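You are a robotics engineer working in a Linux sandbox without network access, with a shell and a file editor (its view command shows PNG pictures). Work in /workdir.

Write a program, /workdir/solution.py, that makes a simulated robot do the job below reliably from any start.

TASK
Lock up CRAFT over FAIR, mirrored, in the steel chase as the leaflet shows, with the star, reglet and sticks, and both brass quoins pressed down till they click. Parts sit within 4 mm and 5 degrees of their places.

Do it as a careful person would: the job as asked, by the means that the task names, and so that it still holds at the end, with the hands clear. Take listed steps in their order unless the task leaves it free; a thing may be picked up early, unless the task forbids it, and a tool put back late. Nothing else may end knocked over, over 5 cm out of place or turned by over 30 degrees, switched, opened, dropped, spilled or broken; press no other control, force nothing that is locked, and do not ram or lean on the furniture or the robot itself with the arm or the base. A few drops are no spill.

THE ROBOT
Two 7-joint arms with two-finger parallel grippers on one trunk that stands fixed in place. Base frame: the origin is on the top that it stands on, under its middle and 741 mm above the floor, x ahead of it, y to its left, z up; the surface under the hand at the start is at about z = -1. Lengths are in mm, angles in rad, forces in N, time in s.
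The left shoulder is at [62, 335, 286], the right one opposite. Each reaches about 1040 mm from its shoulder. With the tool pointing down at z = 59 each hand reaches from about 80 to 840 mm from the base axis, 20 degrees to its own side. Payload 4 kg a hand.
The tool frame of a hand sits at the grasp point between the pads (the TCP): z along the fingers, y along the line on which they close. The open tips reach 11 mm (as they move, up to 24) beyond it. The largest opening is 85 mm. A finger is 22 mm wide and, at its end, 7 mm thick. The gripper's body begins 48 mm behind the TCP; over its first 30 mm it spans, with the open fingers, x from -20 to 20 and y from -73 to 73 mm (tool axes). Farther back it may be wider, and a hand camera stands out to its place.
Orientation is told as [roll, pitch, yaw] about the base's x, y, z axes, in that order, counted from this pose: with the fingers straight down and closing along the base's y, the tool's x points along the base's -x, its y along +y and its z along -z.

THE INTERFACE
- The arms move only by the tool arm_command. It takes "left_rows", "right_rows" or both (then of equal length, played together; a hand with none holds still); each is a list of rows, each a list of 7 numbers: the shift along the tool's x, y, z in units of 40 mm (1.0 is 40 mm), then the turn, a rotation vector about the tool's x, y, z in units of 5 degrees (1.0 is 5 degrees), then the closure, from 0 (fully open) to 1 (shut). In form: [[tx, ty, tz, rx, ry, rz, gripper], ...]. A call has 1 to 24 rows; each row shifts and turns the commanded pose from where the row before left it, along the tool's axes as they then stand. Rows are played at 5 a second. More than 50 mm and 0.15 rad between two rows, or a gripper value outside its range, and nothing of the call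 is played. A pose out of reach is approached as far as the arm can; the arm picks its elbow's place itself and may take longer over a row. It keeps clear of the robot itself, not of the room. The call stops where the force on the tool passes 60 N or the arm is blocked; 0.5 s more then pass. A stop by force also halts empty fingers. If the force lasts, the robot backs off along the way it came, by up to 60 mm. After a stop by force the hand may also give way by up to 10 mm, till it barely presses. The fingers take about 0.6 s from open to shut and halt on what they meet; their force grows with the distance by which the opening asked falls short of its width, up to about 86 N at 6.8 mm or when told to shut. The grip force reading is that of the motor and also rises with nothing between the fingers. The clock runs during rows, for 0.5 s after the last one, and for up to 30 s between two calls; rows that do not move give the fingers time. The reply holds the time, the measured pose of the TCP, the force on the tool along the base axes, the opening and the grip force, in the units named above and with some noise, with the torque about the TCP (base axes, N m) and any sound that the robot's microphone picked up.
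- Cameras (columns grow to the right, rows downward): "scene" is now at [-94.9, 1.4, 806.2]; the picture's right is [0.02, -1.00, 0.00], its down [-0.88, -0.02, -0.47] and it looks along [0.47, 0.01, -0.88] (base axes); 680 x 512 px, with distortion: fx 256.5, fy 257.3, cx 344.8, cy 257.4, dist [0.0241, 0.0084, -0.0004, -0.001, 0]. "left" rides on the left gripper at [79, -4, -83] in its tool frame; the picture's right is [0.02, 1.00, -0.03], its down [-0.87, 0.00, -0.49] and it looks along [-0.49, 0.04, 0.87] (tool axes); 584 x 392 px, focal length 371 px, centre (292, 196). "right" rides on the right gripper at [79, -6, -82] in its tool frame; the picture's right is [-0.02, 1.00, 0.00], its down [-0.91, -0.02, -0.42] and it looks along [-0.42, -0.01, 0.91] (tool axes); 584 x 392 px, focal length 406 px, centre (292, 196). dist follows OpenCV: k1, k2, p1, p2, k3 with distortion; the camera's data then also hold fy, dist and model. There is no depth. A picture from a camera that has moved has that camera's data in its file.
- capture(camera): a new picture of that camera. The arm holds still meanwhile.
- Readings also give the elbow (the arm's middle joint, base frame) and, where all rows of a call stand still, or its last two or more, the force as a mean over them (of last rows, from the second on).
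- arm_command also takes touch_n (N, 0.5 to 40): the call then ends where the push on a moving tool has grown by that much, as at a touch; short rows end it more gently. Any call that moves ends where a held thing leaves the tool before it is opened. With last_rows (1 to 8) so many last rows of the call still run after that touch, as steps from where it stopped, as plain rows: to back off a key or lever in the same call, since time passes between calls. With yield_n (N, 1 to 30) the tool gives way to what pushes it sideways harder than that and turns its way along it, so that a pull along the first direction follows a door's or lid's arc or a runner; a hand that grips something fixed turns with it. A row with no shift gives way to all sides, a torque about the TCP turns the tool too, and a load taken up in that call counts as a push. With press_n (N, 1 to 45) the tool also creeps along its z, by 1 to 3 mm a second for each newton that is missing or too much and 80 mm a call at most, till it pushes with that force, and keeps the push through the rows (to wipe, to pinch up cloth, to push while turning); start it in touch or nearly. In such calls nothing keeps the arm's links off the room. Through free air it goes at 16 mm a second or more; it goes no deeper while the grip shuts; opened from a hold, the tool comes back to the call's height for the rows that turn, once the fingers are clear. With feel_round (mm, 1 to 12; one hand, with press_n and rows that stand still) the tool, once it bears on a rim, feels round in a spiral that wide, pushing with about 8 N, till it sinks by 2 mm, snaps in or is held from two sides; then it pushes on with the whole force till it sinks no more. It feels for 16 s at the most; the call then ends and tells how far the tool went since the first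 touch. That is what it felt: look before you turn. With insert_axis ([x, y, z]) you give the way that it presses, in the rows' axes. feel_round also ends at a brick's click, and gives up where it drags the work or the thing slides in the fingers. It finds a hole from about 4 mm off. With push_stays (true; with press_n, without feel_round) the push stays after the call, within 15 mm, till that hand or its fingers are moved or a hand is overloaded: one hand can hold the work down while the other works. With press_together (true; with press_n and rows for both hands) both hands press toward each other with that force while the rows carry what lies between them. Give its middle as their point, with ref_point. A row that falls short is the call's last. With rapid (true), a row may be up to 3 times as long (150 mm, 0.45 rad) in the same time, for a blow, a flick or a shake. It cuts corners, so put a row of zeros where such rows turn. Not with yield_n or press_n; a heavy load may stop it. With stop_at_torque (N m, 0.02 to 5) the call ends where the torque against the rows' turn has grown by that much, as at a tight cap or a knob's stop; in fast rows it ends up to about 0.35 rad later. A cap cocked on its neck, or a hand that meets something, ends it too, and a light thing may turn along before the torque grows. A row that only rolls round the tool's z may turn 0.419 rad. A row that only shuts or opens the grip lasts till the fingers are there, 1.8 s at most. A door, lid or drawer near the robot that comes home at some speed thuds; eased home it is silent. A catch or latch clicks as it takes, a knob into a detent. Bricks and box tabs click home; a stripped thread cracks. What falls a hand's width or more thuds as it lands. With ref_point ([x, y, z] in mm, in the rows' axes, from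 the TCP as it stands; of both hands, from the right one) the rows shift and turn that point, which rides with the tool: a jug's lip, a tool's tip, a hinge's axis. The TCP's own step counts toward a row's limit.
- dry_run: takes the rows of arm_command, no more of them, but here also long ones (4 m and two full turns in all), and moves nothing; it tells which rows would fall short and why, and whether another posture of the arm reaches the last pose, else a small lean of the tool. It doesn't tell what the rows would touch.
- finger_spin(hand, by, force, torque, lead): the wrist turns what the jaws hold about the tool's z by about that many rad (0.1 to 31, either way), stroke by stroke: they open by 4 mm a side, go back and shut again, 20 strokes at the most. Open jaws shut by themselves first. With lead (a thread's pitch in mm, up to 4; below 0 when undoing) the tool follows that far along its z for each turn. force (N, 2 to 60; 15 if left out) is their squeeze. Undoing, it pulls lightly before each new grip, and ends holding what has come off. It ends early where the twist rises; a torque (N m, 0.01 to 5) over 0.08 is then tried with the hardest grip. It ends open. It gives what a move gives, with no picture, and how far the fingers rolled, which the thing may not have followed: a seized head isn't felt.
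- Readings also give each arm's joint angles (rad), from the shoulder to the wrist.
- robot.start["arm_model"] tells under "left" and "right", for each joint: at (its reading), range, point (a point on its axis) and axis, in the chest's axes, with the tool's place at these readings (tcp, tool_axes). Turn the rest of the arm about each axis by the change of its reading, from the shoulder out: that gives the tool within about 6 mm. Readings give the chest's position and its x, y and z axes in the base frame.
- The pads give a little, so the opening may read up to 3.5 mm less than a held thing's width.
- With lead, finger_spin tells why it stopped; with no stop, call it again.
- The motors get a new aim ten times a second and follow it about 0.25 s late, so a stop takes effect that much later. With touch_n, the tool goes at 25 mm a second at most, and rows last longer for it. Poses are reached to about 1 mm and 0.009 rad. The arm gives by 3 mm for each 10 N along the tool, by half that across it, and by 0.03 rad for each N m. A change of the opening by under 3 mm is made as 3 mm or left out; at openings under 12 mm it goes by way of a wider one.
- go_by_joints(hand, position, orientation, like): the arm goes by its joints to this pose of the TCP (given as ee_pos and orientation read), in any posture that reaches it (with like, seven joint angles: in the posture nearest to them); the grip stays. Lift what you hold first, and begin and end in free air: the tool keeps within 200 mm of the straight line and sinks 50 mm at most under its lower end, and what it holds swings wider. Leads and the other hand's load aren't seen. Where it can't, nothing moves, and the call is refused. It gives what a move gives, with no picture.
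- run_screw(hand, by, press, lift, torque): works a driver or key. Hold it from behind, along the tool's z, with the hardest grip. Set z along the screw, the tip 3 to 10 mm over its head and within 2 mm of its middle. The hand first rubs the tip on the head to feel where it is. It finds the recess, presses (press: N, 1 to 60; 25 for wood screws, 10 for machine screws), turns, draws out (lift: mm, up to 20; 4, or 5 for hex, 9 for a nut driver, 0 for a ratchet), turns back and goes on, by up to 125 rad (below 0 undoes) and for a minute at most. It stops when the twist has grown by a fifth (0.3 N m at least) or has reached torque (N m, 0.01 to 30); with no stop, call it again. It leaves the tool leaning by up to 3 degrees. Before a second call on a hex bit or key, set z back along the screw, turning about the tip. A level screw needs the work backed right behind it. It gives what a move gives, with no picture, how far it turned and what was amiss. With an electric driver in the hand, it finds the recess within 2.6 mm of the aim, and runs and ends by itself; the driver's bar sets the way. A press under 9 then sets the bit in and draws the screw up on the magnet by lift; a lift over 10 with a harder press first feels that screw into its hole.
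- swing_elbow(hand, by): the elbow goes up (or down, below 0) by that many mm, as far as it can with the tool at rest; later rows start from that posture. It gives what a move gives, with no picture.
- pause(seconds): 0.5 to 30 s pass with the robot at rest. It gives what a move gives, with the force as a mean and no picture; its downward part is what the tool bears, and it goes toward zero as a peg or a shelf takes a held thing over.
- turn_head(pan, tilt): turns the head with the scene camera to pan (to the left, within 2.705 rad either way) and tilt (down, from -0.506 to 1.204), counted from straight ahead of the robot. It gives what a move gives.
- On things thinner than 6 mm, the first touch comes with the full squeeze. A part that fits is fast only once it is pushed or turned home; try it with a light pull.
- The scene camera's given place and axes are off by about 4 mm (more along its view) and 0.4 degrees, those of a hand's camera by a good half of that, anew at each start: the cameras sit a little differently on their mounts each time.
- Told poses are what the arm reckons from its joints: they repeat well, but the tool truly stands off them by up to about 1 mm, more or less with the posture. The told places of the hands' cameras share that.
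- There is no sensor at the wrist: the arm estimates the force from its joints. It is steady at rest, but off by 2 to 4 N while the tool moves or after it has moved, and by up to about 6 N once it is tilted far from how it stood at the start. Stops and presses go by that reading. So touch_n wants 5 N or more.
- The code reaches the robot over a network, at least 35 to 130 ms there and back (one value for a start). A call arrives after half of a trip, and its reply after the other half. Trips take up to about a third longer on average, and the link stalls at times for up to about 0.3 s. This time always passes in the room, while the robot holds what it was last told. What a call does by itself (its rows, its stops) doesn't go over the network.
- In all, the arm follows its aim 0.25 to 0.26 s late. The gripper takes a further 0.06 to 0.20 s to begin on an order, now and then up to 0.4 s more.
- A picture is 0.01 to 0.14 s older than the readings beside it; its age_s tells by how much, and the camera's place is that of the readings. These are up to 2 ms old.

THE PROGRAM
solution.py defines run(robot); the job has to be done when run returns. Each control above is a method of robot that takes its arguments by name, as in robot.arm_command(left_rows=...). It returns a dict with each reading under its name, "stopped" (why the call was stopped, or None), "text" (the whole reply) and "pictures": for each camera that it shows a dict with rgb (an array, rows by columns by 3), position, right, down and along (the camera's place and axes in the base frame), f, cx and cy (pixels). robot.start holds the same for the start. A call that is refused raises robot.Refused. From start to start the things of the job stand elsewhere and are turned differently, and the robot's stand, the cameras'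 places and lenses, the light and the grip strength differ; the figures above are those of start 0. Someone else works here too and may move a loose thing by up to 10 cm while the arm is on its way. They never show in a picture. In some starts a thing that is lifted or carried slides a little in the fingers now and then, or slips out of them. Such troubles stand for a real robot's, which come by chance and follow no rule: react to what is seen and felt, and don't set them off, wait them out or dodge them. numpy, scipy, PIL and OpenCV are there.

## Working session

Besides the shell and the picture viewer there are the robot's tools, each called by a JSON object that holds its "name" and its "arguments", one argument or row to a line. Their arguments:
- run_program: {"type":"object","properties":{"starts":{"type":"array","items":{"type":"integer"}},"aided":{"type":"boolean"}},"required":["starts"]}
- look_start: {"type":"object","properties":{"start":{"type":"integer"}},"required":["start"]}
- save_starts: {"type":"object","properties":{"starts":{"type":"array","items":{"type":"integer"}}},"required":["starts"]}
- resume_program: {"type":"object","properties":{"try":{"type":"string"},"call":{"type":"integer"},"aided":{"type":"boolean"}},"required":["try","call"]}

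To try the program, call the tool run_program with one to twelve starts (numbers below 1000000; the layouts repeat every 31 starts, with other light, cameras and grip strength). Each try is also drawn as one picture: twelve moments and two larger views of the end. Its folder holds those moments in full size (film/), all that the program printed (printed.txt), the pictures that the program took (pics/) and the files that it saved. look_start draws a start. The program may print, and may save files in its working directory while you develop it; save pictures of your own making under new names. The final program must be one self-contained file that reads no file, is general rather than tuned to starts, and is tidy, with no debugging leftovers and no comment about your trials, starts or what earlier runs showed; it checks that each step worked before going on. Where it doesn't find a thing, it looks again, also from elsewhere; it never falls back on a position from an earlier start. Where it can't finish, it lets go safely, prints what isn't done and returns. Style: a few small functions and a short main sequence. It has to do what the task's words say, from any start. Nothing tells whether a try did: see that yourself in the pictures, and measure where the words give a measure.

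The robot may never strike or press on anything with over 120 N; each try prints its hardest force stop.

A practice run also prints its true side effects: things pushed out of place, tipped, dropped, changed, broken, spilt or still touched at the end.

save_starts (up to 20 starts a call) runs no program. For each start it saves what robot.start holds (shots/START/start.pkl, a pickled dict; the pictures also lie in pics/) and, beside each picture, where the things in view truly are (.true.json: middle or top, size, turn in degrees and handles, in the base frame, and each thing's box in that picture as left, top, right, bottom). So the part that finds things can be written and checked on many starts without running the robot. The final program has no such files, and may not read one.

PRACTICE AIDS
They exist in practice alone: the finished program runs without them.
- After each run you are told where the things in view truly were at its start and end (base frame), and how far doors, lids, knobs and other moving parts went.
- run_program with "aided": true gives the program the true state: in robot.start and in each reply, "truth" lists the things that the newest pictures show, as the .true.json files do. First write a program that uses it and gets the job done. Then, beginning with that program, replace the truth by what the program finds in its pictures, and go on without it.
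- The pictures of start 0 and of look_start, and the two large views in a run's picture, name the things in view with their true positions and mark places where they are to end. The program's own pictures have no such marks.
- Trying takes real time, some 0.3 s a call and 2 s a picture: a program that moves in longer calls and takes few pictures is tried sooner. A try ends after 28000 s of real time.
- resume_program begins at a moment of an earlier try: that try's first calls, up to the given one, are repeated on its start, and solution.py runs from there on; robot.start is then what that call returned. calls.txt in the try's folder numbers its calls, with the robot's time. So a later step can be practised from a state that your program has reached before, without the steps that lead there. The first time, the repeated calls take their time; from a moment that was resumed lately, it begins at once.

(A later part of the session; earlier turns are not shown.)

```bash
cd /workdir && cat src/d_parts.py src/d_see.py; head -c 600 src/d_q_net.py
```

```text
# ---------------------------------------------------------------- parts

WIDTHS = {"C": 27.9, "R": 30.8, "A": 32.6, "F": 25.1, "T": 26.5, "I": 14.3, "star": 40,
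          "O": 34, "S": 29.3}
# The bodies, whose middles are the parts' origins; faces and ribs stand on top of them.
SIZES = {**{kind: (width, 40, 18) for kind, width in WIDTHS.items()},
         "reglet": (144.4, 8, 15), "short stick": (88.8, 12, 15), "long stick": (156.8, 12, 15),
         "short quoin": (47.3, 15, 15), "long quoin": (75.7, 15, 15)}
SPARE, QUOINS = ("O", "S"), ("short quoin", "long quoin")
SPACERS = ("reglet", "short stick", "long stick")
# The outlines of the raised, mirrored faces, as x, y, x, y and so on in half millimetres.
FACES = {
    "A": [(-9, 35, -27, -35, -12, -35, -9, -26, 9, -26, 12, -35, 27, -35, 9, 35)],
    "C": [(0, 35, -12, 32, -19, 23, -22, 6, -9, 6, -7, 15, 0, 19, 6, 14, 8, 0, 6, -14, 0, -19, -7, -15,
           -9, -7, -22, -7, -19, -23, -12, -32, 0, -35, 11, -32, 19, -22, 23, -7, 23, 7, 19, 22, 11, 32)],
    "F": [(-20, 35, -20, 19, 4, 19, 4, 6, -16, 6, -16, -9, 4, -9, 4, -35, 20, -35, 20, 35)],
    "I": [(-10, 35, -10, -35, 10, -35, 10, 35)],
    "O": [(0, 35, -13, 32, -22, 25, -28, 9, -28, -9, -22, -25, -13, -32, 0, -35, 13, -32, 22, -25,
           28, -9, 28, 9, 22, 25, 13, 32),
          (0, 19, 9, 14, 12, 0, 9, -14, 0, -19, -9, -14, -12, 0, -9, 14)],
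    "R": [(-6, 35, -15, 32, -21, 26, -24, 14, -22, 2, -14, -7, -25, -35, -8, -35, 3, -12, 9, -12,
           9, -35, 25, -35, 25, 35), (-4, 18, 9, 18, 9, 6, -4, 6, -7, 12)],
    "S": [(0, 35, -13, 31, -20, 22, -22, 13, -9, 13, -3, 19, 4, 17, 3, 11, -13, 6, -21, -1, -24, -14,
           -17, -29, 0, -35, 17, -29, 24, -11, 10, -11, 5, -19, -6, -18, -5, -11, 10, -6, 19, 0,
           23, 16, 15, 30)],
    "T": [(-21, 35, -21, 18, -7, 18, -7, -35, 7, -35, 7, 18, 21, 18, 21, 35)],
    "star": [(np.exp(1j * np.pi * np.arange(16) / 8) * np.tile([36, 19], 8)).view(float)]}
UPRIGHT, ON_SIDE, ON_END, FACE_DOWN = (0, 0), (89.9, 0), (0, 90), (180, 0)
CUBE = grid(*[(-.5, .5)] * 3)


@lru_cache(None)
def shape(kind):
    """A part's materials, the corners of its convex pieces, and its face's outlines in layers."""
    size = SIZES[kind]
    if kind in WIDTHS:
        layers = [[np.insert(np.reshape(line, (-1, 2)) / 2, 2, z, 1) for line in FACES[kind]]
                  for z in (9.5, 13)]
        return ("wood", "star" if kind == "star" else "ink"), [CUBE * size], layers
    if kind in QUOINS:
        wedge = np.r_[CUBE * (size[0], 15, 6) + (0, 0, 4.5), CUBE * (size[0] - 3, 9.5, 15)]
        return ("brass",), [wedge, CUBE * (.6 * size[0], 6.5, 6) + (0, 0, 10.5)], []
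    return ("red" if kind == "reglet" else "brown",), [CUBE * size], []


def bounds(kind):
    """The corners of the box round a part, from the lowest to the highest."""
    crest = 4 if kind in WIDTHS else 6 if kind in QUOINS else 0
    return CUBE * SIZES[kind] + (CUBE + .5) * (0, 0, crest)


def resting_height(kind, rest):
    return -carry(frame([0, 0, 0, 0, *rest]), bounds(kind))[:, 2].min()


@dataclass(eq=False)
class Part:
    """A thing as it was seen; sure tells that it was wholly in view and left no doubt."""
    kind: str
    pose: np.ndarray
    scale: float
    score: float = 0
    sure: bool = False

    def corners(self, margin=0):
        return carry(frame(self.pose), bounds(self.kind) * self.scale + 2 * margin * CUBE)

    def overlaps(self, other):
        hulls = [cv2.convexHull(np.float32(part.corners(-1)[:, :2])) for part in (self, other)]
        return cv2.intersectConvexConvex(*hulls)[0] > 20

    def is_like(self, other):
        """Whether two readings of one thing come to the same for the job."""
        x, _, z, _ = np.diag(frame(self.pose).T @ frame(other.pose))
        if self.kind in SPARE or self.kind != other.kind:
            return self.kind in SPARE and other.kind in SPARE
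        if self.kind in "CRAFT" and not self.pose[4:].any():
            return x > 0 and z > .9
        return z > .9 or z < -.9 and self.kind in SPACERS


def guises(tumbled):
    """The kinds and rests to look for; the tumbled kinds may lie on any face."""
    return [(kind, rest) for kind in SIZES for rest in (UPRIGHT, ON_SIDE, ON_END, FACE_DOWN)
            if rest == UPRIGHT or rest == ON_SIDE and kind in QUOINS + tumbled
            or kind in tumbled and kind in WIDTHS]


# ---------------------------------------------------------------- seeing parts

def outline_map(image, seen, blur):
    """A map whose sum over a shape is the length of outline along which the image rises inward."""
    slope = np.array(np.gradient(blurred(image, blur) - blurred(image, 3 * blur))) * blur
    slope *= seen / (blurred(filtered(np.hypot(*slope), cv2.MORPH_DILATE, 4 * blur), blur) + .012)
    return np.float32(-np.gradient(slope[0], axis=0) - np.gradient(slope[1], axis=1))


def features(picture):
    """Each pixel's darkness, redness and yellowness: as they are, against wide and narrow
    surroundings, and as a mean nearby."""
    r, g, b = np.moveaxis(np.log(blurred(picture.rgb, .8) + 8), -1, 0)
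    plain = np.dstack([4.5 - g, r - g, g - b])
    wide, narrow = (plain - filtered(blurred(plain, 1.2), cv2.MORPH_OPEN, span * picture.per_mm())
                    for span in (65, 16))
    return np.dstack([plain, wide, narrow, blurred(wide, 5 * picture.per_mm())])


@lru_cache(2)
def materials(picture):
    """For each pixel, the chances of the materials."""
    hidden = np.tanh(features(picture) @ FIRST_LAYER[:, 1:].T + FIRST_LAYER[:, 0])
    return np.float32(softmax(hidden @ SECOND_LAYER[:, 1:].T + SECOND_LAYER[:, 0], -1))


def warmth(picture):
    """High on the wooden floor, low on the table."""
    return np.log(blurred(picture.rgb, 1) + 12) @ np.float32([1, 0, -1])


class Patch:
    """A square of a picture about a point, with pixels of a given size, to try parts against."""

    def __init__(self, picture, point, pixel, others=()):
        depth = max(60, (point - picture.camera[:3, 3]) @ picture.camera[:3, 2])
        zoom, half, crop = depth / picture.lens[0, 0] / pixel, int(150 / pixel), np.eye(3)
        crop[:2] = np.c_[np.eye(2) * zoom, half - zoom * picture.project(point)]
        self.view, self.pixel = crop @ picture.lens @ np.linalg.inv(picture.camera)[:3], pixel
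        self.eye, size = picture.camera[:3, 3], (2 * half, 2 * half)
        seen = np.float32(1 - picture.hidden)
        for other in others:
            picture.paint(seen, other.corners(), 0)
        self.seen = cv2.warpAffine(seen, crop[:2], size)
        layers = np.dstack([np.log(blurred(picture.rgb, .5) + 12), materials(picture)])
        r, g, b, *chances = (cv2.warpAffine(layer, crop[:2], size, borderMode=cv2.BORDER_REPLICATE)
                             for layer in cv2.split(layers))
        body, ruddy, inky = (outline_map(image, self.seen, max(1, zoom, .7 / pixel)) * pixel / 2
                             for image in (r - b - .3 * g - chances[0], r - g, .7 * (b - r) - g))
        area = dict(zip(MATERIALS, np.float32(chances) * self.seen * pixel ** 2 / 10))
        standing = .3 * sum(area.values()) - 1.3 * area["ground"]
        self.maps = {name: (ruddy if name == "red" else body) + standing + .7 * area[name]
                     for name in MATERIALS}
        self.maps.update(ink=inky + 2 * (area["ink"] - area["wood"]),
                         star=ruddy + 2 * (area["red"] - area["wood"]))

    def scores(self, kind, at, slack):
        """How well outline and colour of a part fit, for each shift by up to slack pixels."""
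        def flat(points):
            local = points @ view[:, :3].T + view[:, 3]
            return np.int32((local[:, :2] / local[:, 2:] - slack) * 16)

        (stuffs, pieces, face), view = shape(kind), self.view @ at
        masks = np.zeros((2, *np.subtract(self.seen.shape, 2 * slack)), np.uint8)
        for piece in pieces:
            cv2.fillConvexPoly(masks[0], cv2.convexHull(flat(piece)), 1, shift=4)
        for layer in face:
            cv2.fillPoly(masks[1], [flat(line) for line in layer], 1, shift=4)
        if (self.eye - at[:3, 3]) @ at[:3, 2] < 0:
            masks[1] &= ~masks[0]
        masks[0] |= masks[1]
        total = np.zeros((2 * slack + 1,) * 2)
        for mask, material in zip(masks, stuffs):
            x, y, w, h = cv2.boundingRect(mask)
            if w:
                mask, window = mask[y:y + h, x:x + w], np.s_[y:y + h + 2 * slack, x:x + w + 2 * slack]
                lines, _ = cv2.findContours(mask, cv2.RETR_LIST, cv2.CHAIN_APPROX_TC89_L1)
                outline = self.pixel * sum(cv2.arcLength(line, True) for line in lines)
                due = .1 * outline / int(mask.sum())
                total += cv2.matchTemplate(self.maps[material][window] - due * self.seen[window],
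                                           np.float32(mask), cv2.TM_CCORR)
        return total

    def slide(self, kind, pose, scale, slack):
        """The part, slid on its level to where it fits best."""
        scores = self.scores(kind, frame(pose) * [scale, scale, scale, 1], slack)
        u, v, w = self.view @ [*pose[:3], 1]
        row, column = np.unravel_index(scores.argmax(), scores.shape)
        level = np.c_[self.view[:, :2], self.view[:, 2:] @ [pose[2], 1]]
        x, y, w = np.linalg.solve(level, [u / w + column - slack, v / w + row - slack, 1])
        return Part(kind, np.array([x / w, y / w, *pose[2:]]), scale, scores.max())

    def refine(self, part, scale):
        """The part, slid, turned and sized till it fits best; spare letters have sizes of their own."""
        def varied(turn, size):
            other = self.slide(part.kind, part.pose + [0, 0, 0, turn, 0, 0], size, 8)
            other.score -= (300 if part.kind in SPARE else 2000) * (size / scale - 1) ** 2
            return other

        part = varied(0, scale)
        for turn, grow in ((4, 0), (0, .05), (2, 0), (0, .03), (1, 0), (0, .015), (.5, 0)):
            if turn or part.kind in WIDTHS:
                part = best_of(part, varied(turn, part.scale + grow), varied(-turn, part.scale - grow))
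        return part


def best_of(*parts):
    return max(parts, key=lambda part: part.score)


def identify(picture, point, choices, scale, others=()):
    """The part that best explains the picture near a point; choices are (kind, rest)."""
    rough, patch = [], Patch(picture, point, 1.8, others)
    for kind, rest in choices:
        yaws, slack = (range(0, 180, 5), 32) if SIZES[kind][0] > 80 else (range(0, 360, 12), 14)
        poses = grid(*zip(point[:2]), [resting_height(kind, rest) * scale], yaws, *zip(rest))
        rough += [best_of(*(patch.slide(kind, pose, scale, slack) for pose in half))
                  for half in np.split(poses, 2)]
    patch = Patch(picture, point, .6, others)
    fine = [patch.refine(part, scale) for part in sorted(rough, key=lambda part: -part.score)[:22]]
    part = best_of(*fine)
    rivals = [other.score for other in fine if part.overlaps(other) and not part.is_like(other)]
    part.second = round(max([0, *rivals])) #DEV
    part.sure = part.score > 1.04 * max([65, *rivals]) and in_clear_view(picture, part)
    return part


def in_clear_view(picture, part):
    """Whether the part is wholly in view, with the table around it."""
    ring = np.zeros_like(picture.hidden)
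    picture.paint(ring, part.corners(6))
    picture.paint(ring, part.corners(2), 0)
    pixels = picture.project(part.corners(3))
    if (pixels < 0).any() or (pixels > ring.shape[::-1]).any() or picture.hidden[ring > 0].mean() > .15:
        return False
    return np.median(warmth(picture)[ring > 0]) < .6


def find_parts(picture, known, choices, scale):
    """What lies in the picture apart from the known parts."""
    per_mm, stands = picture.per_mm(), 1 - materials(picture)[..., 0]
    floor = filtered(warmth(picture) + picture.hidden, cv2.MORPH_OPEN, 70 * per_mm) * (1 - picture.hidden)
    marks = (stands * (1 - picture.hidden) * (filtered(floor, cv2.MORPH_DILATE, 20 * per_mm) < .6)
             * (length(picture.ground(np.dstack(np.indices(stands.shape)[::-1]), 0) - picture.camera[:3, 3]) < 650))
    marks, found = filtered(marks, cv2.MORPH_OPEN, 4 * per_mm), []
    for _ in range(20):
        for part in known + found:
            picture.paint(marks, part.corners(6), 0)
        _, most, _, pixel = cv2.minMaxLoc(blurred(marks, 10 * per_mm))
        if most < .2:
            break
        point = picture.ground(np.array(pixel), 10)
        part = identify(picture, point, choices, scale, known + found)
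        if length(part.pose[:2] - point[:2]) > 20:
            part = best_of(part, identify(picture, part.pose[:3], choices, scale, known + found))
        if part.score > 45 and not any(map(part.overlaps, known + found)):
            found.append(part)
        else:
            cv2.circle(marks, pixel, int(22 * per_mm), 0, -1)
    return found


# A small net that tells the material of a pixel from its features; rows begin with their bias.
MATERIALS = ("ground", "wood", "ink", "red", "brown", "brass")
FIRST_LAYER = np.float32([
    (-129, -166, -108, -142, 18, 1508, 338, 1, -513, 334, -17, 259, -150),
    (-65, -1, 583, -62, -112, -923, 226, 0, 337, -121, -382, 1694, -476),
    (-147, 81, 121, -339, -49, 1797, -2558, -57, -2326, 3442, 124, -823, 882),
    (85, -145, -393, -461, 281, -349, 145, -467, 1467, -783, -172, 551, -210),
    (-102, -74, -123, -264, 840, -2610, 437, -176, 766, 11, -996, 5228, -1125),
    (-210, -339, -33, 336, 
```

```bash
cd /workdir && cat src/e_hand.py src/f_plan.py
```

```text
# ---------------------------------------------------------------- hands

def tip(opening):
    """How far the fingertips reach beyond the TCP."""
    return np.sqrt(57.5 ** 2 - (opening / 2 - 5.5) ** 2) - 33


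def finger_balls(opening):
    """The finger on the +y side as balls (x, y, z, radius) in the hand's frame."""
    y, z = opening / 2, -tip(opening)
    return np.array([(x, y + 3.5, z + 3.5, 3.5) for x in (-8, -3, 3, 8)]
                    + [(x, y + 6.5, z + up, 6.5) for x in (-5, 5) for up in (13, 23, 33)]
                    + [(0, y + 18, z + 55, 18), (0, 50, 68, 22)])


def hand_balls(opening):
    body = [(0, 0, z, 43) for z in range(120, 330, 40)] + [(0, 0, 75, 28), (42, 0, 95, 18)]
    camera = [(-83, 0, 98, 23), (-62, -28, 148, 25), (-62, 28, 148, 25)]
    return np.vstack([finger_balls(opening), finger_balls(opening) * (1, -1, 1, 1), body, camera])


def divide(poses, step=40, turn=8):
    """Poses along the straight legs through the given ones, without the first."""
    legs = []
    for a, b in zip(poses[:-1], poses[1:]):
        count = max(1, length(b[:3] - a[:3]) / step, np.abs(b[3:] - a[3:]).sum() / turn)
        legs.append(np.linspace(a, b, int(np.ceil(count)) + 1)[1:])
    return np.vstack(legs)


class Hand:
    """One arm. In the hand's frame the fingers point to -z and close along y, and the camera
    is on the -x side. Told heights are shifted so that the table is at z = 0."""

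    def __init__(self, robot, name):
        self.robot, self.name, self.reply = robot, name, robot.start
        self.shoulder, self.side = SHOULDER[name], np.sign(SHOULDER[name][1])
        self.shift, self.mount_error = np.zeros(3), np.eye(4)
        self.grip, self.clicks = None, 0
        self.opening, self.aim = 85, self.unwound(self.measured())
        self.mount = np.linalg.inv(frame(self.aim)) @ Picture(robot.start["pictures"][name]).camera
        self.home = self.unwound(np.array([330, 540 * self.side, 340, 180 + 38 * self.side, 0, 0]))

    def reading(self, what):
        return np.array(self.reply[f"{self.name}_{what}"])

    def measured(self):
        turn = Rotation.from_euler("xyz", self.reading("orientation"))
        return np.r_[self.reading("ee_pos") + self.shift, turn.as_euler("ZXY", degrees=True)]

    def wrist(self, poses):
        """The wrist's place, counted from the shoulder."""
        return carry(frame(poses), [0, 0, WRIST]) - self.shoulder

    def twist(self, poses):
        """The hand's turn against the arm; the last joint allows nearly 0 to 360."""
        return poses[..., 3] - heading(self.wrist(poses))

    def unwound(self, poses):
        poses = np.array(poses, float)
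        poses[..., 3] -= self.twist(poses) // 360 * 360
        return poses

    def rows(self, path):
        frames = frame([self.aim, *path]) @ DOWN
        steps = np.linalg.inv(frames[:-1]) @ frames[1:]
        turns = Rotation.from_matrix(steps[:, :3, :3]).as_rotvec(degrees=True)
        closure = np.full(len(steps), 1 - self.opening / 85)
        return {f"{self.name}_rows": np.c_[steps[:, :3, 3] / 40, turns / 5, closure].tolist()}

    def trust_reading(self, share):
        """Draws the pose that is believed to be commanded toward the measured one."""
        miss = self.measured() - self.aim
        self.aim = self.aim + share * np.r_[miss[:3], wrap(miss[3:])]

    def move(self, *poses, step=40, **options):
        """Goes through the poses; tells whether it arrived without a stop."""
        path = np.vstack([divide([self.aim, *poses], step), poses[-1]])
        for first in range(0, len(path), 24):
            self.reply = self.robot.arm_command(**self.rows(path[first:first + 24]), **options)
            self.aim = path[first:first + 24][-1]
            self.clicks += bool(re.search("heard:.*(snap|click)", self.reply["text"]))
            if self.grip and not self.holds():
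                self.trust_reading(1)
                raise Trouble(f"the {self.grip.part.kind} has left the fingers")
            if self.reply["stopped"] or "out of reach" in self.reply["text"]:
                self.trust_reading(1)
                return False
        return True

    def follow(self, path):
        if not self.move(*path):
            raise Trouble(f"the {self.name} hand stopped on its way: {self.reply['stopped']}")
        self.trust_reading(.3)

    def can_follow(self, path):
        try:
            text = self.robot.dry_run(**self.rows(path))["text"]
            if "fall short" in text: print('   dry', self.name, text[text.find("(row"):][:70]) #DEV
            return "fall short" not in text
        except self.robot.Refused:
            return False

    def straighten(self):
        """Takes a plain posture with the elbow up, over the hand's home."""
        way = self.side * self.robot.start["arm_model"][self.name]["axis"][0][2]
        self.reply = self.robot.go_by_joints(
            hand=self.name, position=[*self.home[:2].tolist(), 400],
            orientation=[0, 0, float(np.radians(wrap(self.home[3])))],
            like=[float(.66 * way), .15, 0, 1.45, 0, 1.55, 0])
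        self.aim = self.unwound(self.measured())
        self.follow([self.home])

    def contorted(self):
        return abs(self.reading("joint angles")[2]) > 1.2

    def holds(self):
        return self.grip is not None and self.reading("finger_gap") > self.grip.width - 4

    def balls(self):
        """The hand with what it holds."""
        return hand_balls(self.opening) if self.grip is None else self.grip.balls()

    def set_opening(self, opening):
        self.opening = float(np.clip(opening, 0, 85))
        self.move(self.aim)

    def capture(self):
        picture = Picture(self.robot.capture(camera=self.name)["pictures"][self.name])
        picture.camera = frame(self.shift) @ picture.camera @ self.mount_error
        picture.hand, gap = frame(self.measured()), self.reading("finger_gap")
        y, z = gap / 2, -tip(gap)
        pad = [(y, z), (y + 7, z), (y + 14, z + 7), (y + 14, z + 45), (y, z + 45)]
        links = [(y, z + 40), (y + 34, z + 38), (70, 62), (10, 62)]
        for side, (outline, half) in itertools.product((-1, 1), ((pad, 11), (links, 17))):
            corners = [(x, side * y, z) for y, z in outline for x in (-half, half)]
            picture.paint(picture.hidden, carry(picture.hand, corners), border=7)
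        return picture


# ---------------------------------------------------------------- planning

def solid(at, low, high, margin):
    """An obstacle: a box in a frame, grown by a margin."""
    low, high = np.array(low, float), np.array(high, float)
    return np.linalg.inv(at @ frame((low + high) / 2)), (high - low) / 2, margin


ROBOT = [solid(frame([60, 330, 0]), (0, 0, 0), (0, 0, 400), 56),
         solid(frame([60, -330, 0]), (0, 0, 0), (0, 0, 400), 56),
         solid(frame([10, 0, 0, 0, 0, -8]), (0, 0, 0), (0, 0, 850), 32),
         solid(np.eye(4), (-130, -20, 0), (60, 20, 100), 15),
         solid(np.eye(4), (-20, -20, 0), (20, 20, 30), 35)]
TABLE = solid(np.eye(4), (-2000, -2000, -100), (2000, 2000, 0), 0)


def distance(points, solids):
    nearest = np.full(points.shape[:-1], 1000.)
    for inverse, half, margin in solids:
        beyond = np.abs(points @ inverse[:3, :3].T + inverse[:3, 3]) - half
        inside = np.minimum(beyond.max(-1), 0)
        nearest = np.minimum(nearest, length(np.maximum(beyond, 0)) + inside - margin)
    return nearest


def room(hand, poses, balls, solids):
    """The clearance of hand and forearm at each pose; negative also where it is out of reach."""
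    frames, wrist = frame(poses), hand.wrist(poses)
    reach, bearing = length(wrist), np.radians(heading(wrist))
    bend = np.arccos(np.clip((reach ** 2 + FOREARM ** 2 - UPPER_ARM ** 2) / (2 * reach * FOREARM),
                             -1, 1))
    slope = np.arcsin(wrist[:, 2] / reach) - bend
    forearm = np.c_[np.cos(slope) * np.cos(bearing), np.cos(slope) * np.sin(bearing), np.sin(slope)]
    arm = hand.shoulder + wrist[:, None] - forearm[:, None] * np.array([[60], [120], [180]])
    clear = np.minimum((distance(carry(frames, balls[:, :3]), solids) - balls[:, 3]).min(1),
                       distance(arm, solids).min(1) - 50)
    possible = ((252 < reach) & (reach < 726) & (np.abs(hand.twist(poses) - 180) < 168)
                & (np.abs(bearing) < 2.6) & ((forearm * frames[:, :3, 2]).sum(1) < .37))
    return np.where(possible, clear, -100)


def route(hand, start, goal, balls, solids):
    """A clear path that swings round the arm's base, or None. From both ends, branches grow
    toward points ever farther off the direct way, till they meet."""
    def polar(pose):
        arm, bearing = pose[:2] - hand.shoulder[:2], heading(hand.wrist(pose))
        return np.r_[length(arm), 8 * (bearing + wrap(heading(arm) - bearing)), pose[2:]]

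    def plain(path):
        around = np.c_[np.cos(np.radians(path[:, 1] / 8)), np.sin(np.radians(path[:, 1] / 8))]
        return np.c_[hand.shoulder[:2] + path[:, :1] * around, path[:, 2:]]

    def grow(branches, point):
        branch = min(branches, key=lambda branch: length(branch[-1] - point) + 40 * len(branch))
        leg = divide([branch[-1], point], 20)
        needed = tight * (np.arange(len(leg)) < 5) * (branch is trees[0][0])
        count = np.cumprod(room(hand, plain(leg), balls, solids) >= needed).sum()
        if count == len(leg) or count > 2:
            branches.append([*branch, point if count == len(leg) else leg[count - 2]])
        return count == len(leg)

    a, b, dice = polar(start), polar(goal), np.random.default_rng(0)
    trees, tight = ([[a]], [[b]]), min(0, room(hand, start[None], balls, solids)[0])
    for spread in np.linspace(0, 1, 200) ** .7:
        offset = dice.uniform((-200, -300, 0, -90, 0, -40), (200, 300, 250, 90, 0, 40))
        point = b + (a - b) * dice.beta(.4, .4, 6) * (spread > 0) + offset * spread * dice.random(6)
        if all([grow(branches, point) for branches in trees]):
            return plain(divide(trees[0][-1] + trees[1][-1][-2::-1], 30))
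    return None


def coarse(path, count=7):
    """A few poses of a path, enough for a dry run."""
    return path[::-1][::int(np.ceil(len(path) / count))][::-1]


def effort(hand, poses):
    """A cost that favours an easy posture near the present one."""
    return (np.abs(hand.twist(poses) - 180) / 150 + np.abs(poses[:, 3] - hand.aim[3]) / 400
            + np.abs(length(hand.wrist(poses)) - 450) / 250 + np.abs(poses[:, 5]) / 40
            + length(poses[:, :3] - hand.aim[:3]) / 600)
```

```bash
cd /workdir && cat src/g_bench.py src/h_grip.py
```

```text
# ---------------------------------------------------------------- the bench

class Bench:
    """The hands, and what is known of the things on the table."""

    def __init__(self, robot):
        self.robot, self.hands = robot, [Hand(robot, name) for name in SHOULDER]
        self.fixed, self.loose, self.seated = list(ROBOT), [], []
        self.tumbled, self.last_seen = SPARE, None
        self.forme, self.scale, self.scene = frame([0, 0, -100]), 1, None
        self.dice, self.whim = np.random.default_rng(0), 0

    def in_forme(self, x, y, z, *angles):
        return self.forme @ frame([x * self.scale, y * self.scale, z * self.scale, *angles])

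    def middle(self):
        return self.in_forme(*MIDDLE)[:3, 3]

    def on_table(self, points):
        return (sample(warmth(self.scene), self.scene.project(points)) < .55) & self.scene.shows(points)

    def chase(self):
        """The floor and the four walls of the chase as obstacles."""
        (left, foot), (right, head), (width, depth) = RIM[3], RIM[1], WELL[6]
        boxes = [((*FLANGE[3], 0), (*FLANGE[1], FLOOR)),
                 ((left, 0, 0), (right, head, WALL)), ((left, foot, 0), (right, depth, WALL)),
                 ((left, foot, 0), (0, head, WALL)), ((width, foot, 0), (right, head, WALL))]
        return [solid(self.forme, *box * self.scale, 0) for box in np.array(boxes)]

    def solids(self, hand, but=None):
        """What a hand has to keep clear of."""
        parts = [solid(frame(part.pose), *bounds(part.kind)[[0, -1]] * part.scale, 0 if part.sure else 3)
                 for part in self.loose + self.seated if part is not but]
        busy = [solid(frame(other.aim), (-60, -30, 100), (0, 30, 400), 50)
                for other in self.hands if other is not hand and other.grip]
        return [TABLE, *self.fixed, *self.chase(), *parts, *busy]

    def ranked(self, options):
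        """The options by their first item, a cost; after failures chance has a say."""
        return sorted(options, key=lambda option: option[0] + self.whim * self.dice.random())

    def can_follow(self, hand, path, alone=True):
        for other in self.hands:
            if alone and other is not hand and not other.grip:
                self.park(other)
        return hand.can_follow(path)

    def reach(self, hand, pose):
        """Brings a hand to the pose, with the other one out of the way, if that can be done."""
        path = route(hand, hand.aim, pose, hand.balls(), self.solids(hand))
        if path is None or not self.can_follow(hand, coarse(path), pose is not hand.home):
            print('   no way', hand.name, path is None, hand.aim.round(), pose.round()) #DEV
            return False
        hand.follow(path)
        return True

    def go(self, hand, pose):
        if not self.reach(hand, pose):
            raise Trouble(f"the {hand.name} hand finds no way")

    def park(self, hand):
        if length(hand.aim - hand.home) > 10:
            self.go(hand, hand.home)
            if hand.contorted():
                print('   STRAIGHTEN', hand.name, hand.reading("joint angles")) #DEV
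                hand.straighten()

    def look(self, point, away, by=None, yaw=None, insist=True):
        """A picture of a point from about that far above it; a hand and its yaw may be wished for."""
        options = []
        for hand in [by] if by and insist else self.hands:
            poses = grid([0], [0], [0], np.arange(0, 360, 20) + (yaw or 0), [0], (-20, 0, 12, 24, 45, 60))
            poses[:, :3] = point - carry(frame(poses), carry(hand.mount, [0, -.08 * away, away]))
            poses = hand.unwound(poses)
            sights = carry(frame(poses), hand.mount[:3, 3]) - point
            free = distance(point + sights[:, None] * np.linspace(.15, .9, 12)[:, None], self.fixed).min(1)
            good = (room(hand, poses, hand_balls(85), self.solids(hand)) > 12) & (free > 5)
            costs = (effort(hand, poses) + np.degrees(np.arccos(sights[:, 2] / length(sights))) / 15
                     + 2.5 * (hand is not by) + ramp(free, 50, 0) * 4 + (0 if yaw is None else np.abs(wrap(poses[:, 3] - yaw)) / 20))
            options += [(cost, hand, pose) for cost, pose in zip(costs[good], poses[good])]
        for _, hand, pose in self.ranked(options)[:12]:
            hand.opening = hand.opening if hand.grip else 85
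            if self.reach(hand, pose):
                return hand.capture()
        raise Trouble("a place cannot be looked at")

    def follow_chase(self, picture, spread):
        """Corrects the place of the chase, which slides easily; tells whether it was seen."""
        x, y, _, yaw = pose_of(self.forme)[:4]
        fit, share = fit_chase([picture], np.r_[x, y, yaw, self.scale, np.zeros(6)],
                               np.r_[spread, spread, spread / 2, np.zeros(7)], (8, 5, 3, 2))
        print('   chase', (fit[:3] - (x, y, yaw)).round(2), round(share, 2)) #DEV
        if share > .45:
            self.forme = frame([*fit[:2], 0, fit[2]])
        return share > .3

    def view_chase(self, hand):
        """A picture of the whole chase, which is sought farther off if it has been moved."""
        for away in (280, 480, 280, 480, 280):
            picture = self.look(self.middle(), away, hand)
            if self.follow_chase(picture, 3) and away < 400:
                return picture
            guesses = np.r_[self.middle(), pose_of(self.forme)[3], self.scale]
            rough, fit = spot_chase(picture, guesses + grid(*[range(-120, 121, 20)] * 2, [0], range(-45, 46, 15), [0]))
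            if fit > .5:
                self.forme = frame(rough[:4]) @ frame(-MIDDLE * self.scale)
        raise Trouble("the chase is not seen")

    def hide_fixtures(self, picture):
        ball = grid(*[(-1, 0, 1)] * 3)
        for inverse, half, margin in self.fixed:
            corners = 2 * half * CUBE[:, None] + margin * ball / np.maximum(length(ball), 1)[:, None]
            picture.paint(picture.hidden, carry(np.linalg.inv(inverse), corners.reshape(-1, 3)))
        for shoulder in SHOULDER.values():
            picture.paint(picture.hidden, shoulder * (1, 1, 0) + CUBE * (108, 108, 16))
        outline = np.vstack([np.insert(line, 2, z, 1) for line, z in ((FLANGE, 0), (FLANGE, FLOOR), (RIM, WALL))])
        picture.paint(picture.hidden, carry(self.forme, outline * self.scale), border=3)

    def take_stock(self, picture):
        """Brings the list of loose parts up to date with a picture; gives the new ones."""
        self.hide_fixtures(picture)
        kept = []
        for part in self.loose:
            if not in_clear_view(picture, part):
                kept.append(part)
            elif part.sure:
                again = Patch(picture, part.pose[:3], .6).refine(part, self.scale)
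                kept += [part] * bool(again.score > .7 * part.score and length(again.pose - part.pose) < 5)
        new = find_parts(picture, [part for part in kept if part.sure], guises(self.tumbled), self.scale)
        new = [part for part in new if part.sure or self.on_table(part.corners(15)).mean() > .6]
        print('   saw', [(p.kind, p.pose[[0,1,3,4,5]].round().astype(int).tolist(), round(p.score), bool(p.sure), p.second) for p in new]) #DEV
        self.loose = [part for part in kept if not any(map(part.overlaps, new))] + new
        return new

    def search(self, kinds):
        """Looks over the table, outward from where a part was last seen, till these are known."""
        unseen = self.middle() + grid(range(-800, 801, 30), range(-800, 801, 30), [0])
        unseen = unseen[self.on_table(unseen) & (unseen[:, 0] > -120) & (distance(unseen, self.fixed + self.chase()) > 15)]
        for _ in range(22):
            known = [part.kind for part in self.loose if part.sure]
            if all(known.count(kind) >= kinds.count(kind) for kind in kinds) or not len(unseen):
                return
            hints = [length(unseen - part.pose[:3]) < 30 for part in self.loose if not part.sure]
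            weights = np.exp(-length(unseen - self.last_seen) / 180) * (1 + 10 * np.any(hints, 0))
            close = length(unseen - unseen[:, None]) < 150
            best = (close @ weights).argmax()
            point = np.average(unseen[close[best]], 0, weights[close[best]])
            point = unseen[length(unseen - point).argmin()]
            seen = length(unseen - point) < 50
            print('  search', point.round()) #DEV
            with suppress(Trouble):
                picture = self.look(point, 400)
                framed = picture.shows(unseen[:, None] + CUBE * (60, 60, 0)).all(1)
                self.take_stock(picture)
                seen |= framed & picture.shows(unseen)
            unseen = unseen[~seen]


def find_fixtures(bench):
    """Finds the chase and the leaflet roughly, with the head's camera."""
    bench.scene = Picture(bench.robot.capture(camera="scene")["pictures"]["scene"])
    chase, chase_fit = spot_chase(bench.scene, grid(range(150, 701, 25), range(-400, 401, 25), [-4],
                                                    range(0, 180, 15), [1.06]))
    (x, y, _, yaw, size), leaflet_fit = spot_leaflet(bench.scene, chase)
    print('fixtures', chase, chase_fit, x, y, yaw, size, leaflet_fit) #DEV
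    if chase_fit < .4 or leaflet_fit < .3:
        raise Trouble("the chase and the leaflet are not seen")
    bench.fixed = [*ROBOT, solid(frame([x, y, 0, yaw, SHEET_SLOPE]), (-SHEET[0] / 2 * size, 0, -190),
                                 (SHEET[0] / 2 * size, SHEET[1] * size, 0), 10)]
    bench.scale = chase[4]
    bench.forme = frame([*chase[:2], 0, yaw + wrap(chase[3] - yaw, 180)]) @ frame(-MIDDLE * bench.scale)
    bench.last_seen = bench.middle()


def calibrate(bench, hand):
    """Feels the height of the chase's floor, and measures chase and camera from several sides."""
    middle, yaw = bench.middle(), pose_of(bench.forme)[3]
    ahead = heading(middle - hand.shoulder) + 180
    above = hand.unwound([*middle[:2], 70, ahead + wrap(yaw - ahead, 90), 0, 0])
    hand.opening = 14
    bench.go(hand, above)
    hand.follow([raised(above, -25)])
    if hand.move(raised(above, -62), step=1.5, touch_n=5):
        raise Trouble("the floor of the chase is not felt")
    error = FLOOR * bench.scale + tip(14) - hand.measured()[2]
    hand.shift[2] += error
    hand.aim = raised(hand.aim, error)
    hand.follow([raised(above, 30)])
    pictures = [bench.look(carry(frame([*middle, ahead + turn]), [0, aside, 0]), away, hand, ahead + turn)
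                for away, aside, turn in ((360, -130, -130), (360, 130, -130), (240, 0, -40), (340, -120, 50),
                                          (340, 120, 50), (240, 0, 135))]
    rough, _ = spot_chase(pictures[0], [*middle, yaw, bench.scale])
    guess = np.r_[carry(frame(rough[:4]), -MIDDLE * rough[4])[:2], rough[3:], np.zeros(6)]
    fit, share = fit_chase(pictures, guess, np.array([10, 10, 5, .1, 3, 3, 8, .5, .5, .5]), (10, 7, 4, 3, 2, 2))
    print('calibrated', hand.name, hand.shift, rough, fit, fit[3].round(3), share) #DEV
    if share < .6:
        raise Trouble("the chase is not seen clearly")
    bench.forme, bench.scale = frame([*fit[:2], 0, fit[2]]), fit[3]
    hand.mount_error = hand.mount_error @ frame(fit[4:])


# ---------------------------------------------------------------- gripping

@dataclass
class Grip:
    """A hand's pose on a part, the width between its fingers, and its frame in the part's."""
    hand: Hand
    part: Part
    pose: np.ndarray
    width: float
    hold: np.ndarray
    cost: float = 0

    def balls(self):
        size = np.array(SIZES[self.part.kind]) * self.part.scale - 6
        load = carry(np.linalg.inv(self.hold), grid(np.linspace(-.5, .5, 7), (-.5, .5), (-.5, .5)) * size)
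        return np.r_[hand_balls(self.width), np.insert(load, 3, 3, 1)]

    def pose_for(self, at):
        """The hand's pose that puts the part at a frame."""
        return self.hand.unwound(pose_of(at @ self.hold))


def withdrawn(poses, by):
    poses = np.array(poses)
    poses[..., :3] = carry(frame(poses), [0, 0, by])
    return poses


def has_room(hand, poses, opening, solids):
    return np.minimum(*(room(hand, withdrawn(poses, by), hand_balls(opening), solids) for by in (0, 45)))


def grips_on(bench, part, variants):
    """The free grips on a part among variants of (shift along the fingers' width, height of
    the tips over the part's middle, skew, pitch)."""
    at, found = frame(part.pose), []
    for hand, axis, turn in itertools.product(bench.hands, range(3), (-90, 90)):
        low, high = bounds(part.kind)[[0, -1], axis] * bench.scale
        if abs(at[2, axis]) > .5 or high - low > 70:
            continue
        centred = frame([*at[:3, 3] + at[:3, axis] * (low + high) / 2, heading(at[:3, axis]) + turn])
        span = np.abs(centred[:3, 0] @ at[:3, :3]) @ SIZES[part.kind]
        usable = variants[np.abs(variants[:, 0]) <= max(2.5, span / 2 - 12)]
        poses = frame(np.insert(usable, (1, 3), 0, 1)) @ frame([0, 0, tip(high - low)])
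        poses = hand.unwound(pose_of(centred @ poses))
        free = has_room(hand, poses, high - low + GAPE, bench.solids(hand, part))
        costs = effort(hand, poses) + np.abs(usable) @ (.03, 0, .15, 0) + usable[:, 1] / 4 + ramp(free, 4, 0)
        found += [Grip(hand, part, pose, high - low, np.linalg.inv(at) @ frame(pose), cost)
                  for pose, cost in zip(poses[free > 1], costs[free > 1])]
    return found


def free_spots(bench, part, rest):
    """Frames at which a part could be laid down handily, and their costs."""
    middle, solids = bench.middle(), bench.solids(None, part)[1:]
    steps = range(-360, 361, 30)
    poses = grid(middle[0] + steps, middle[1] + steps, [resting_height(part.kind, rest) * bench.scale + .5],
                 range(0, 360, 30), *zip(rest))
    along = np.linspace(-.5, .5, 5)[:, None] * (SIZES[part.kind][0], 0, 0)
    farthest = np.maximum(*(length(poses[:, :2] - shoulder[:2]) for shoulder in SHOULDER.values()))
    costs = (length(poses[:, :3] - middle) / 200 + length(poses[:, :3] - part.pose[:3]) / 600
             + 20 * ramp(distance(carry(frame(poses), along), solids).min(1), 50, 15)
             + 5 * ramp(distance(poses[:, :3] + (0, 0, 100), bench.fixed), 150, 50)
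             + 5 * ramp(farthest, 640, 720) + 50 * (poses[:, 0] < 100) + 50 * ~bench.on_table(poses[:, :3]))
    best = np.argsort(costs)[:150]
    return frame(poses[best]), costs[best]


def delivery_costs(bench, grip, targets, clearance=1):
    """What it costs to bring a gripped part to each of the frames; infinite where it cannot."""
    poses = grip.pose_for(targets)
    free = has_room(grip.hand, poses, grip.width + 4, bench.solids(grip.hand, grip.part))
    costs = grip.cost + effort(grip.hand, poses) + np.abs(poses[:, 3] - grip.pose[3]) / 150
    return np.where(free > clearance, costs + ramp(free, 4, 0), np.inf)


def first_feasible(bench, options):
    """The cheapest plan that the arms can follow; a plan is a list of (grip, frame to bring it to)."""
    def feasible(grip, target):
        hand, end = grip.hand, grip.pose_for(target)
        stops = [hand.aim, withdrawn(grip.pose, 45), raised(end, 30)]
        legs = [route(hand, a, b, hand_balls(grip.width), bench.solids(hand, grip.part))
                for a, b in zip(stops, stops[1:])]
        return all(leg is not None for leg in legs) and bench.can_follow(
            hand, np.vstack([coarse(legs[0]), grip.pose, coarse(legs[1]), end]))

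    plans = [plan for cost, plan in bench.ranked(options)[:10] if cost < 40]
    return next((plan for plan in plans if all(feasible(*leg) for leg in plan)), None)


def plan_direct(bench, part, target):
    """A plan that takes an upright part from above, by the top of its body, straight to the target."""
    if frame(part.pose)[2, 2] < .9:
        return None
    turns = (0, 90, 180, 270) if part.kind == "star" else (0,) if part.kind in "CRAFT" else (0, 180)
    tips, options = SIZES[part.kind][2] / 2 * bench.scale - (5.5 if "stick" in part.kind else BITE), []
    for grip in grips_on(bench, part, grid((0, -20, 20), [tips], [0], [0])):
        for turn in turns:
            twin = replace(grip, hold=frame([0, 0, 0, turn]) @ grip.hold)
            if abs(twin.hold[1, 1]) > .9:
                options.append((delivery_costs(bench, twin, target[None])[0], [(twin, target)]))
    return first_feasible(bench, options)


def plan_relay(bench, part, rest):
    """A plan that lays a part down on a free spot, tipping it to the given rest if need be."""
    spots, spot_costs = free_spots(bench, part, rest)
    shifts = (0, -50, 50) if part.kind in SPACERS else (0, -2.5, 2.5)
    variants, options = grid(shifts, (-4, 0, 2.5, 5), (0, -25, 25), range(-60, 61, 15)), []
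    for grip in sorted(grips_on(bench, part, variants), key=lambda grip: grip.cost):
        _, sideways, upward, _ = (spots[0] @ grip.hold)[2]
        if abs(sideways) < .1 and upward > .45 and len(options) < 80:
            costs = delivery_costs(bench, grip, spots) + spot_costs
            options.append((costs.min(), [(grip, spots[costs.argmin()])]))
    return first_feasible(bench, options)


def plan_handover(bench, part):
    """A plan that rolls a long part upright by passing it from one hand to the other."""
    if abs(frame(part.pose)[2, 1]) < .9:
        return None
    spots, spot_costs = free_spots(bench, part, UPRIGHT)
    aloft, options = spots @ frame([0, 0, 60, 0, part.pose[4] / 2]), []
    for giver in grips_on(bench, part, grid([-20], (-2, 2), [0], [-15])):
        hand, width = next(hand for hand in bench.hands if hand is not giver.hand), SIZES[part.kind][1] * bench.scale
        hold = (frame([0, 0, 0, 180 * (giver.hold[0, 0] > 0)]) @ frame([-20, 0, -1, 0, 0, -15])
                @ frame([0, 0, tip(width)]))
        taker = Grip(hand, part, hand.aim, width, hold)
        apart = (carry(aloft @ hold, [0, 0, WRIST]) - carry(aloft @ giver.hold, [0, 0, WRIST]))[:, 1]
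        costs = (spot_costs + delivery_costs(bench, giver, aloft, 10) + delivery_costs(bench, taker, aloft, 10)
                 + delivery_costs(bench, taker, spots) + 50 * ramp(apart * hand.side, 400, 200))
        for i in np.argsort(costs)[:3]:
            options.append((costs[i], [(giver, aloft[i]), (replace(taker, pose=taker.pose_for(aloft[i])), spots[i])]))
    return first_feasible(bench, options)


def take(bench, grip):
    """Closes a hand on a part, and checks that it is between the fingers."""
    hand = grip.hand
    hand.opening = grip.width + GAPE
    bench.go(hand, withdrawn(grip.pose, 45))
    if not hand.move(grip.pose, step=6, touch_n=8):
        raise Trouble(f"the fingers met something at the {grip.part.kind}")
    hand.set_opening(grip.width - SQUEEZE)
    print('   gap', hand.reading("finger_gap"), round(grip.width, 1), hand.reading("grip_force"), hand.reading("wrist_force"), (hand.measured() - hand.aim)[:3]) #DEV
    if abs(hand.reading("finger_gap") - grip.width) > 2.5:
        hand.set_opening(grip.width + GAPE)
        raise Trouble(f"the {grip.part.kind} is not between the fingers")
    hand.grip = grip
    bench.loose = [part for part in bench.loose if part is not grip.part]


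def let_go(hand, gape):
    width, hand.grip = hand.grip.width, None
    hand.set_opening(width + gape)
    hand.follow(divide([hand.aim, withdrawn(hand.aim, 45)], 15))


def carry_to(bench, grip, target):
    """Lifts a held part clear and brings it to a frame."""
    hand = grip.hand
    lowest = carry(frame(hand.aim), grip.balls()[:, :3])[:, 2].min()
    hand.follow(divide([hand.aim, raised(hand.aim, max(0, 42 - lowest))], 15))
    bench.go(hand, grip.pose_for(target))


def lay_down(bench, grip, spot):
    carry_to(bench, grip, frame([0, 0, 35]) @ spot)
    grip.hand.move(grip.pose_for(spot), step=5, touch_n=7)
    bench.loose.append(replace(grip.part, pose=pose_of(spot)))
    let_go(grip.hand, 8)


def put_aside(bench, grip):
    """Lays a held part on a free spot, on the face that is now its lowest."""
    def tilt(rest):
        return length(frame([0, 0, 0, 0, *rest])[2, :3] - held[2, :3])

    held = frame(grip.hand.aim) @ np.linalg.inv(grip.hold)
    rest = min((UPRIGHT, ON_SIDE, ON_END, FACE_DOWN), key=tilt)
    spots, costs = free_spots(bench, grip.part, rest)
    lay_down(bench, grip, spots[np.argmin(costs + delivery_costs(bench, grip, spots))])
```

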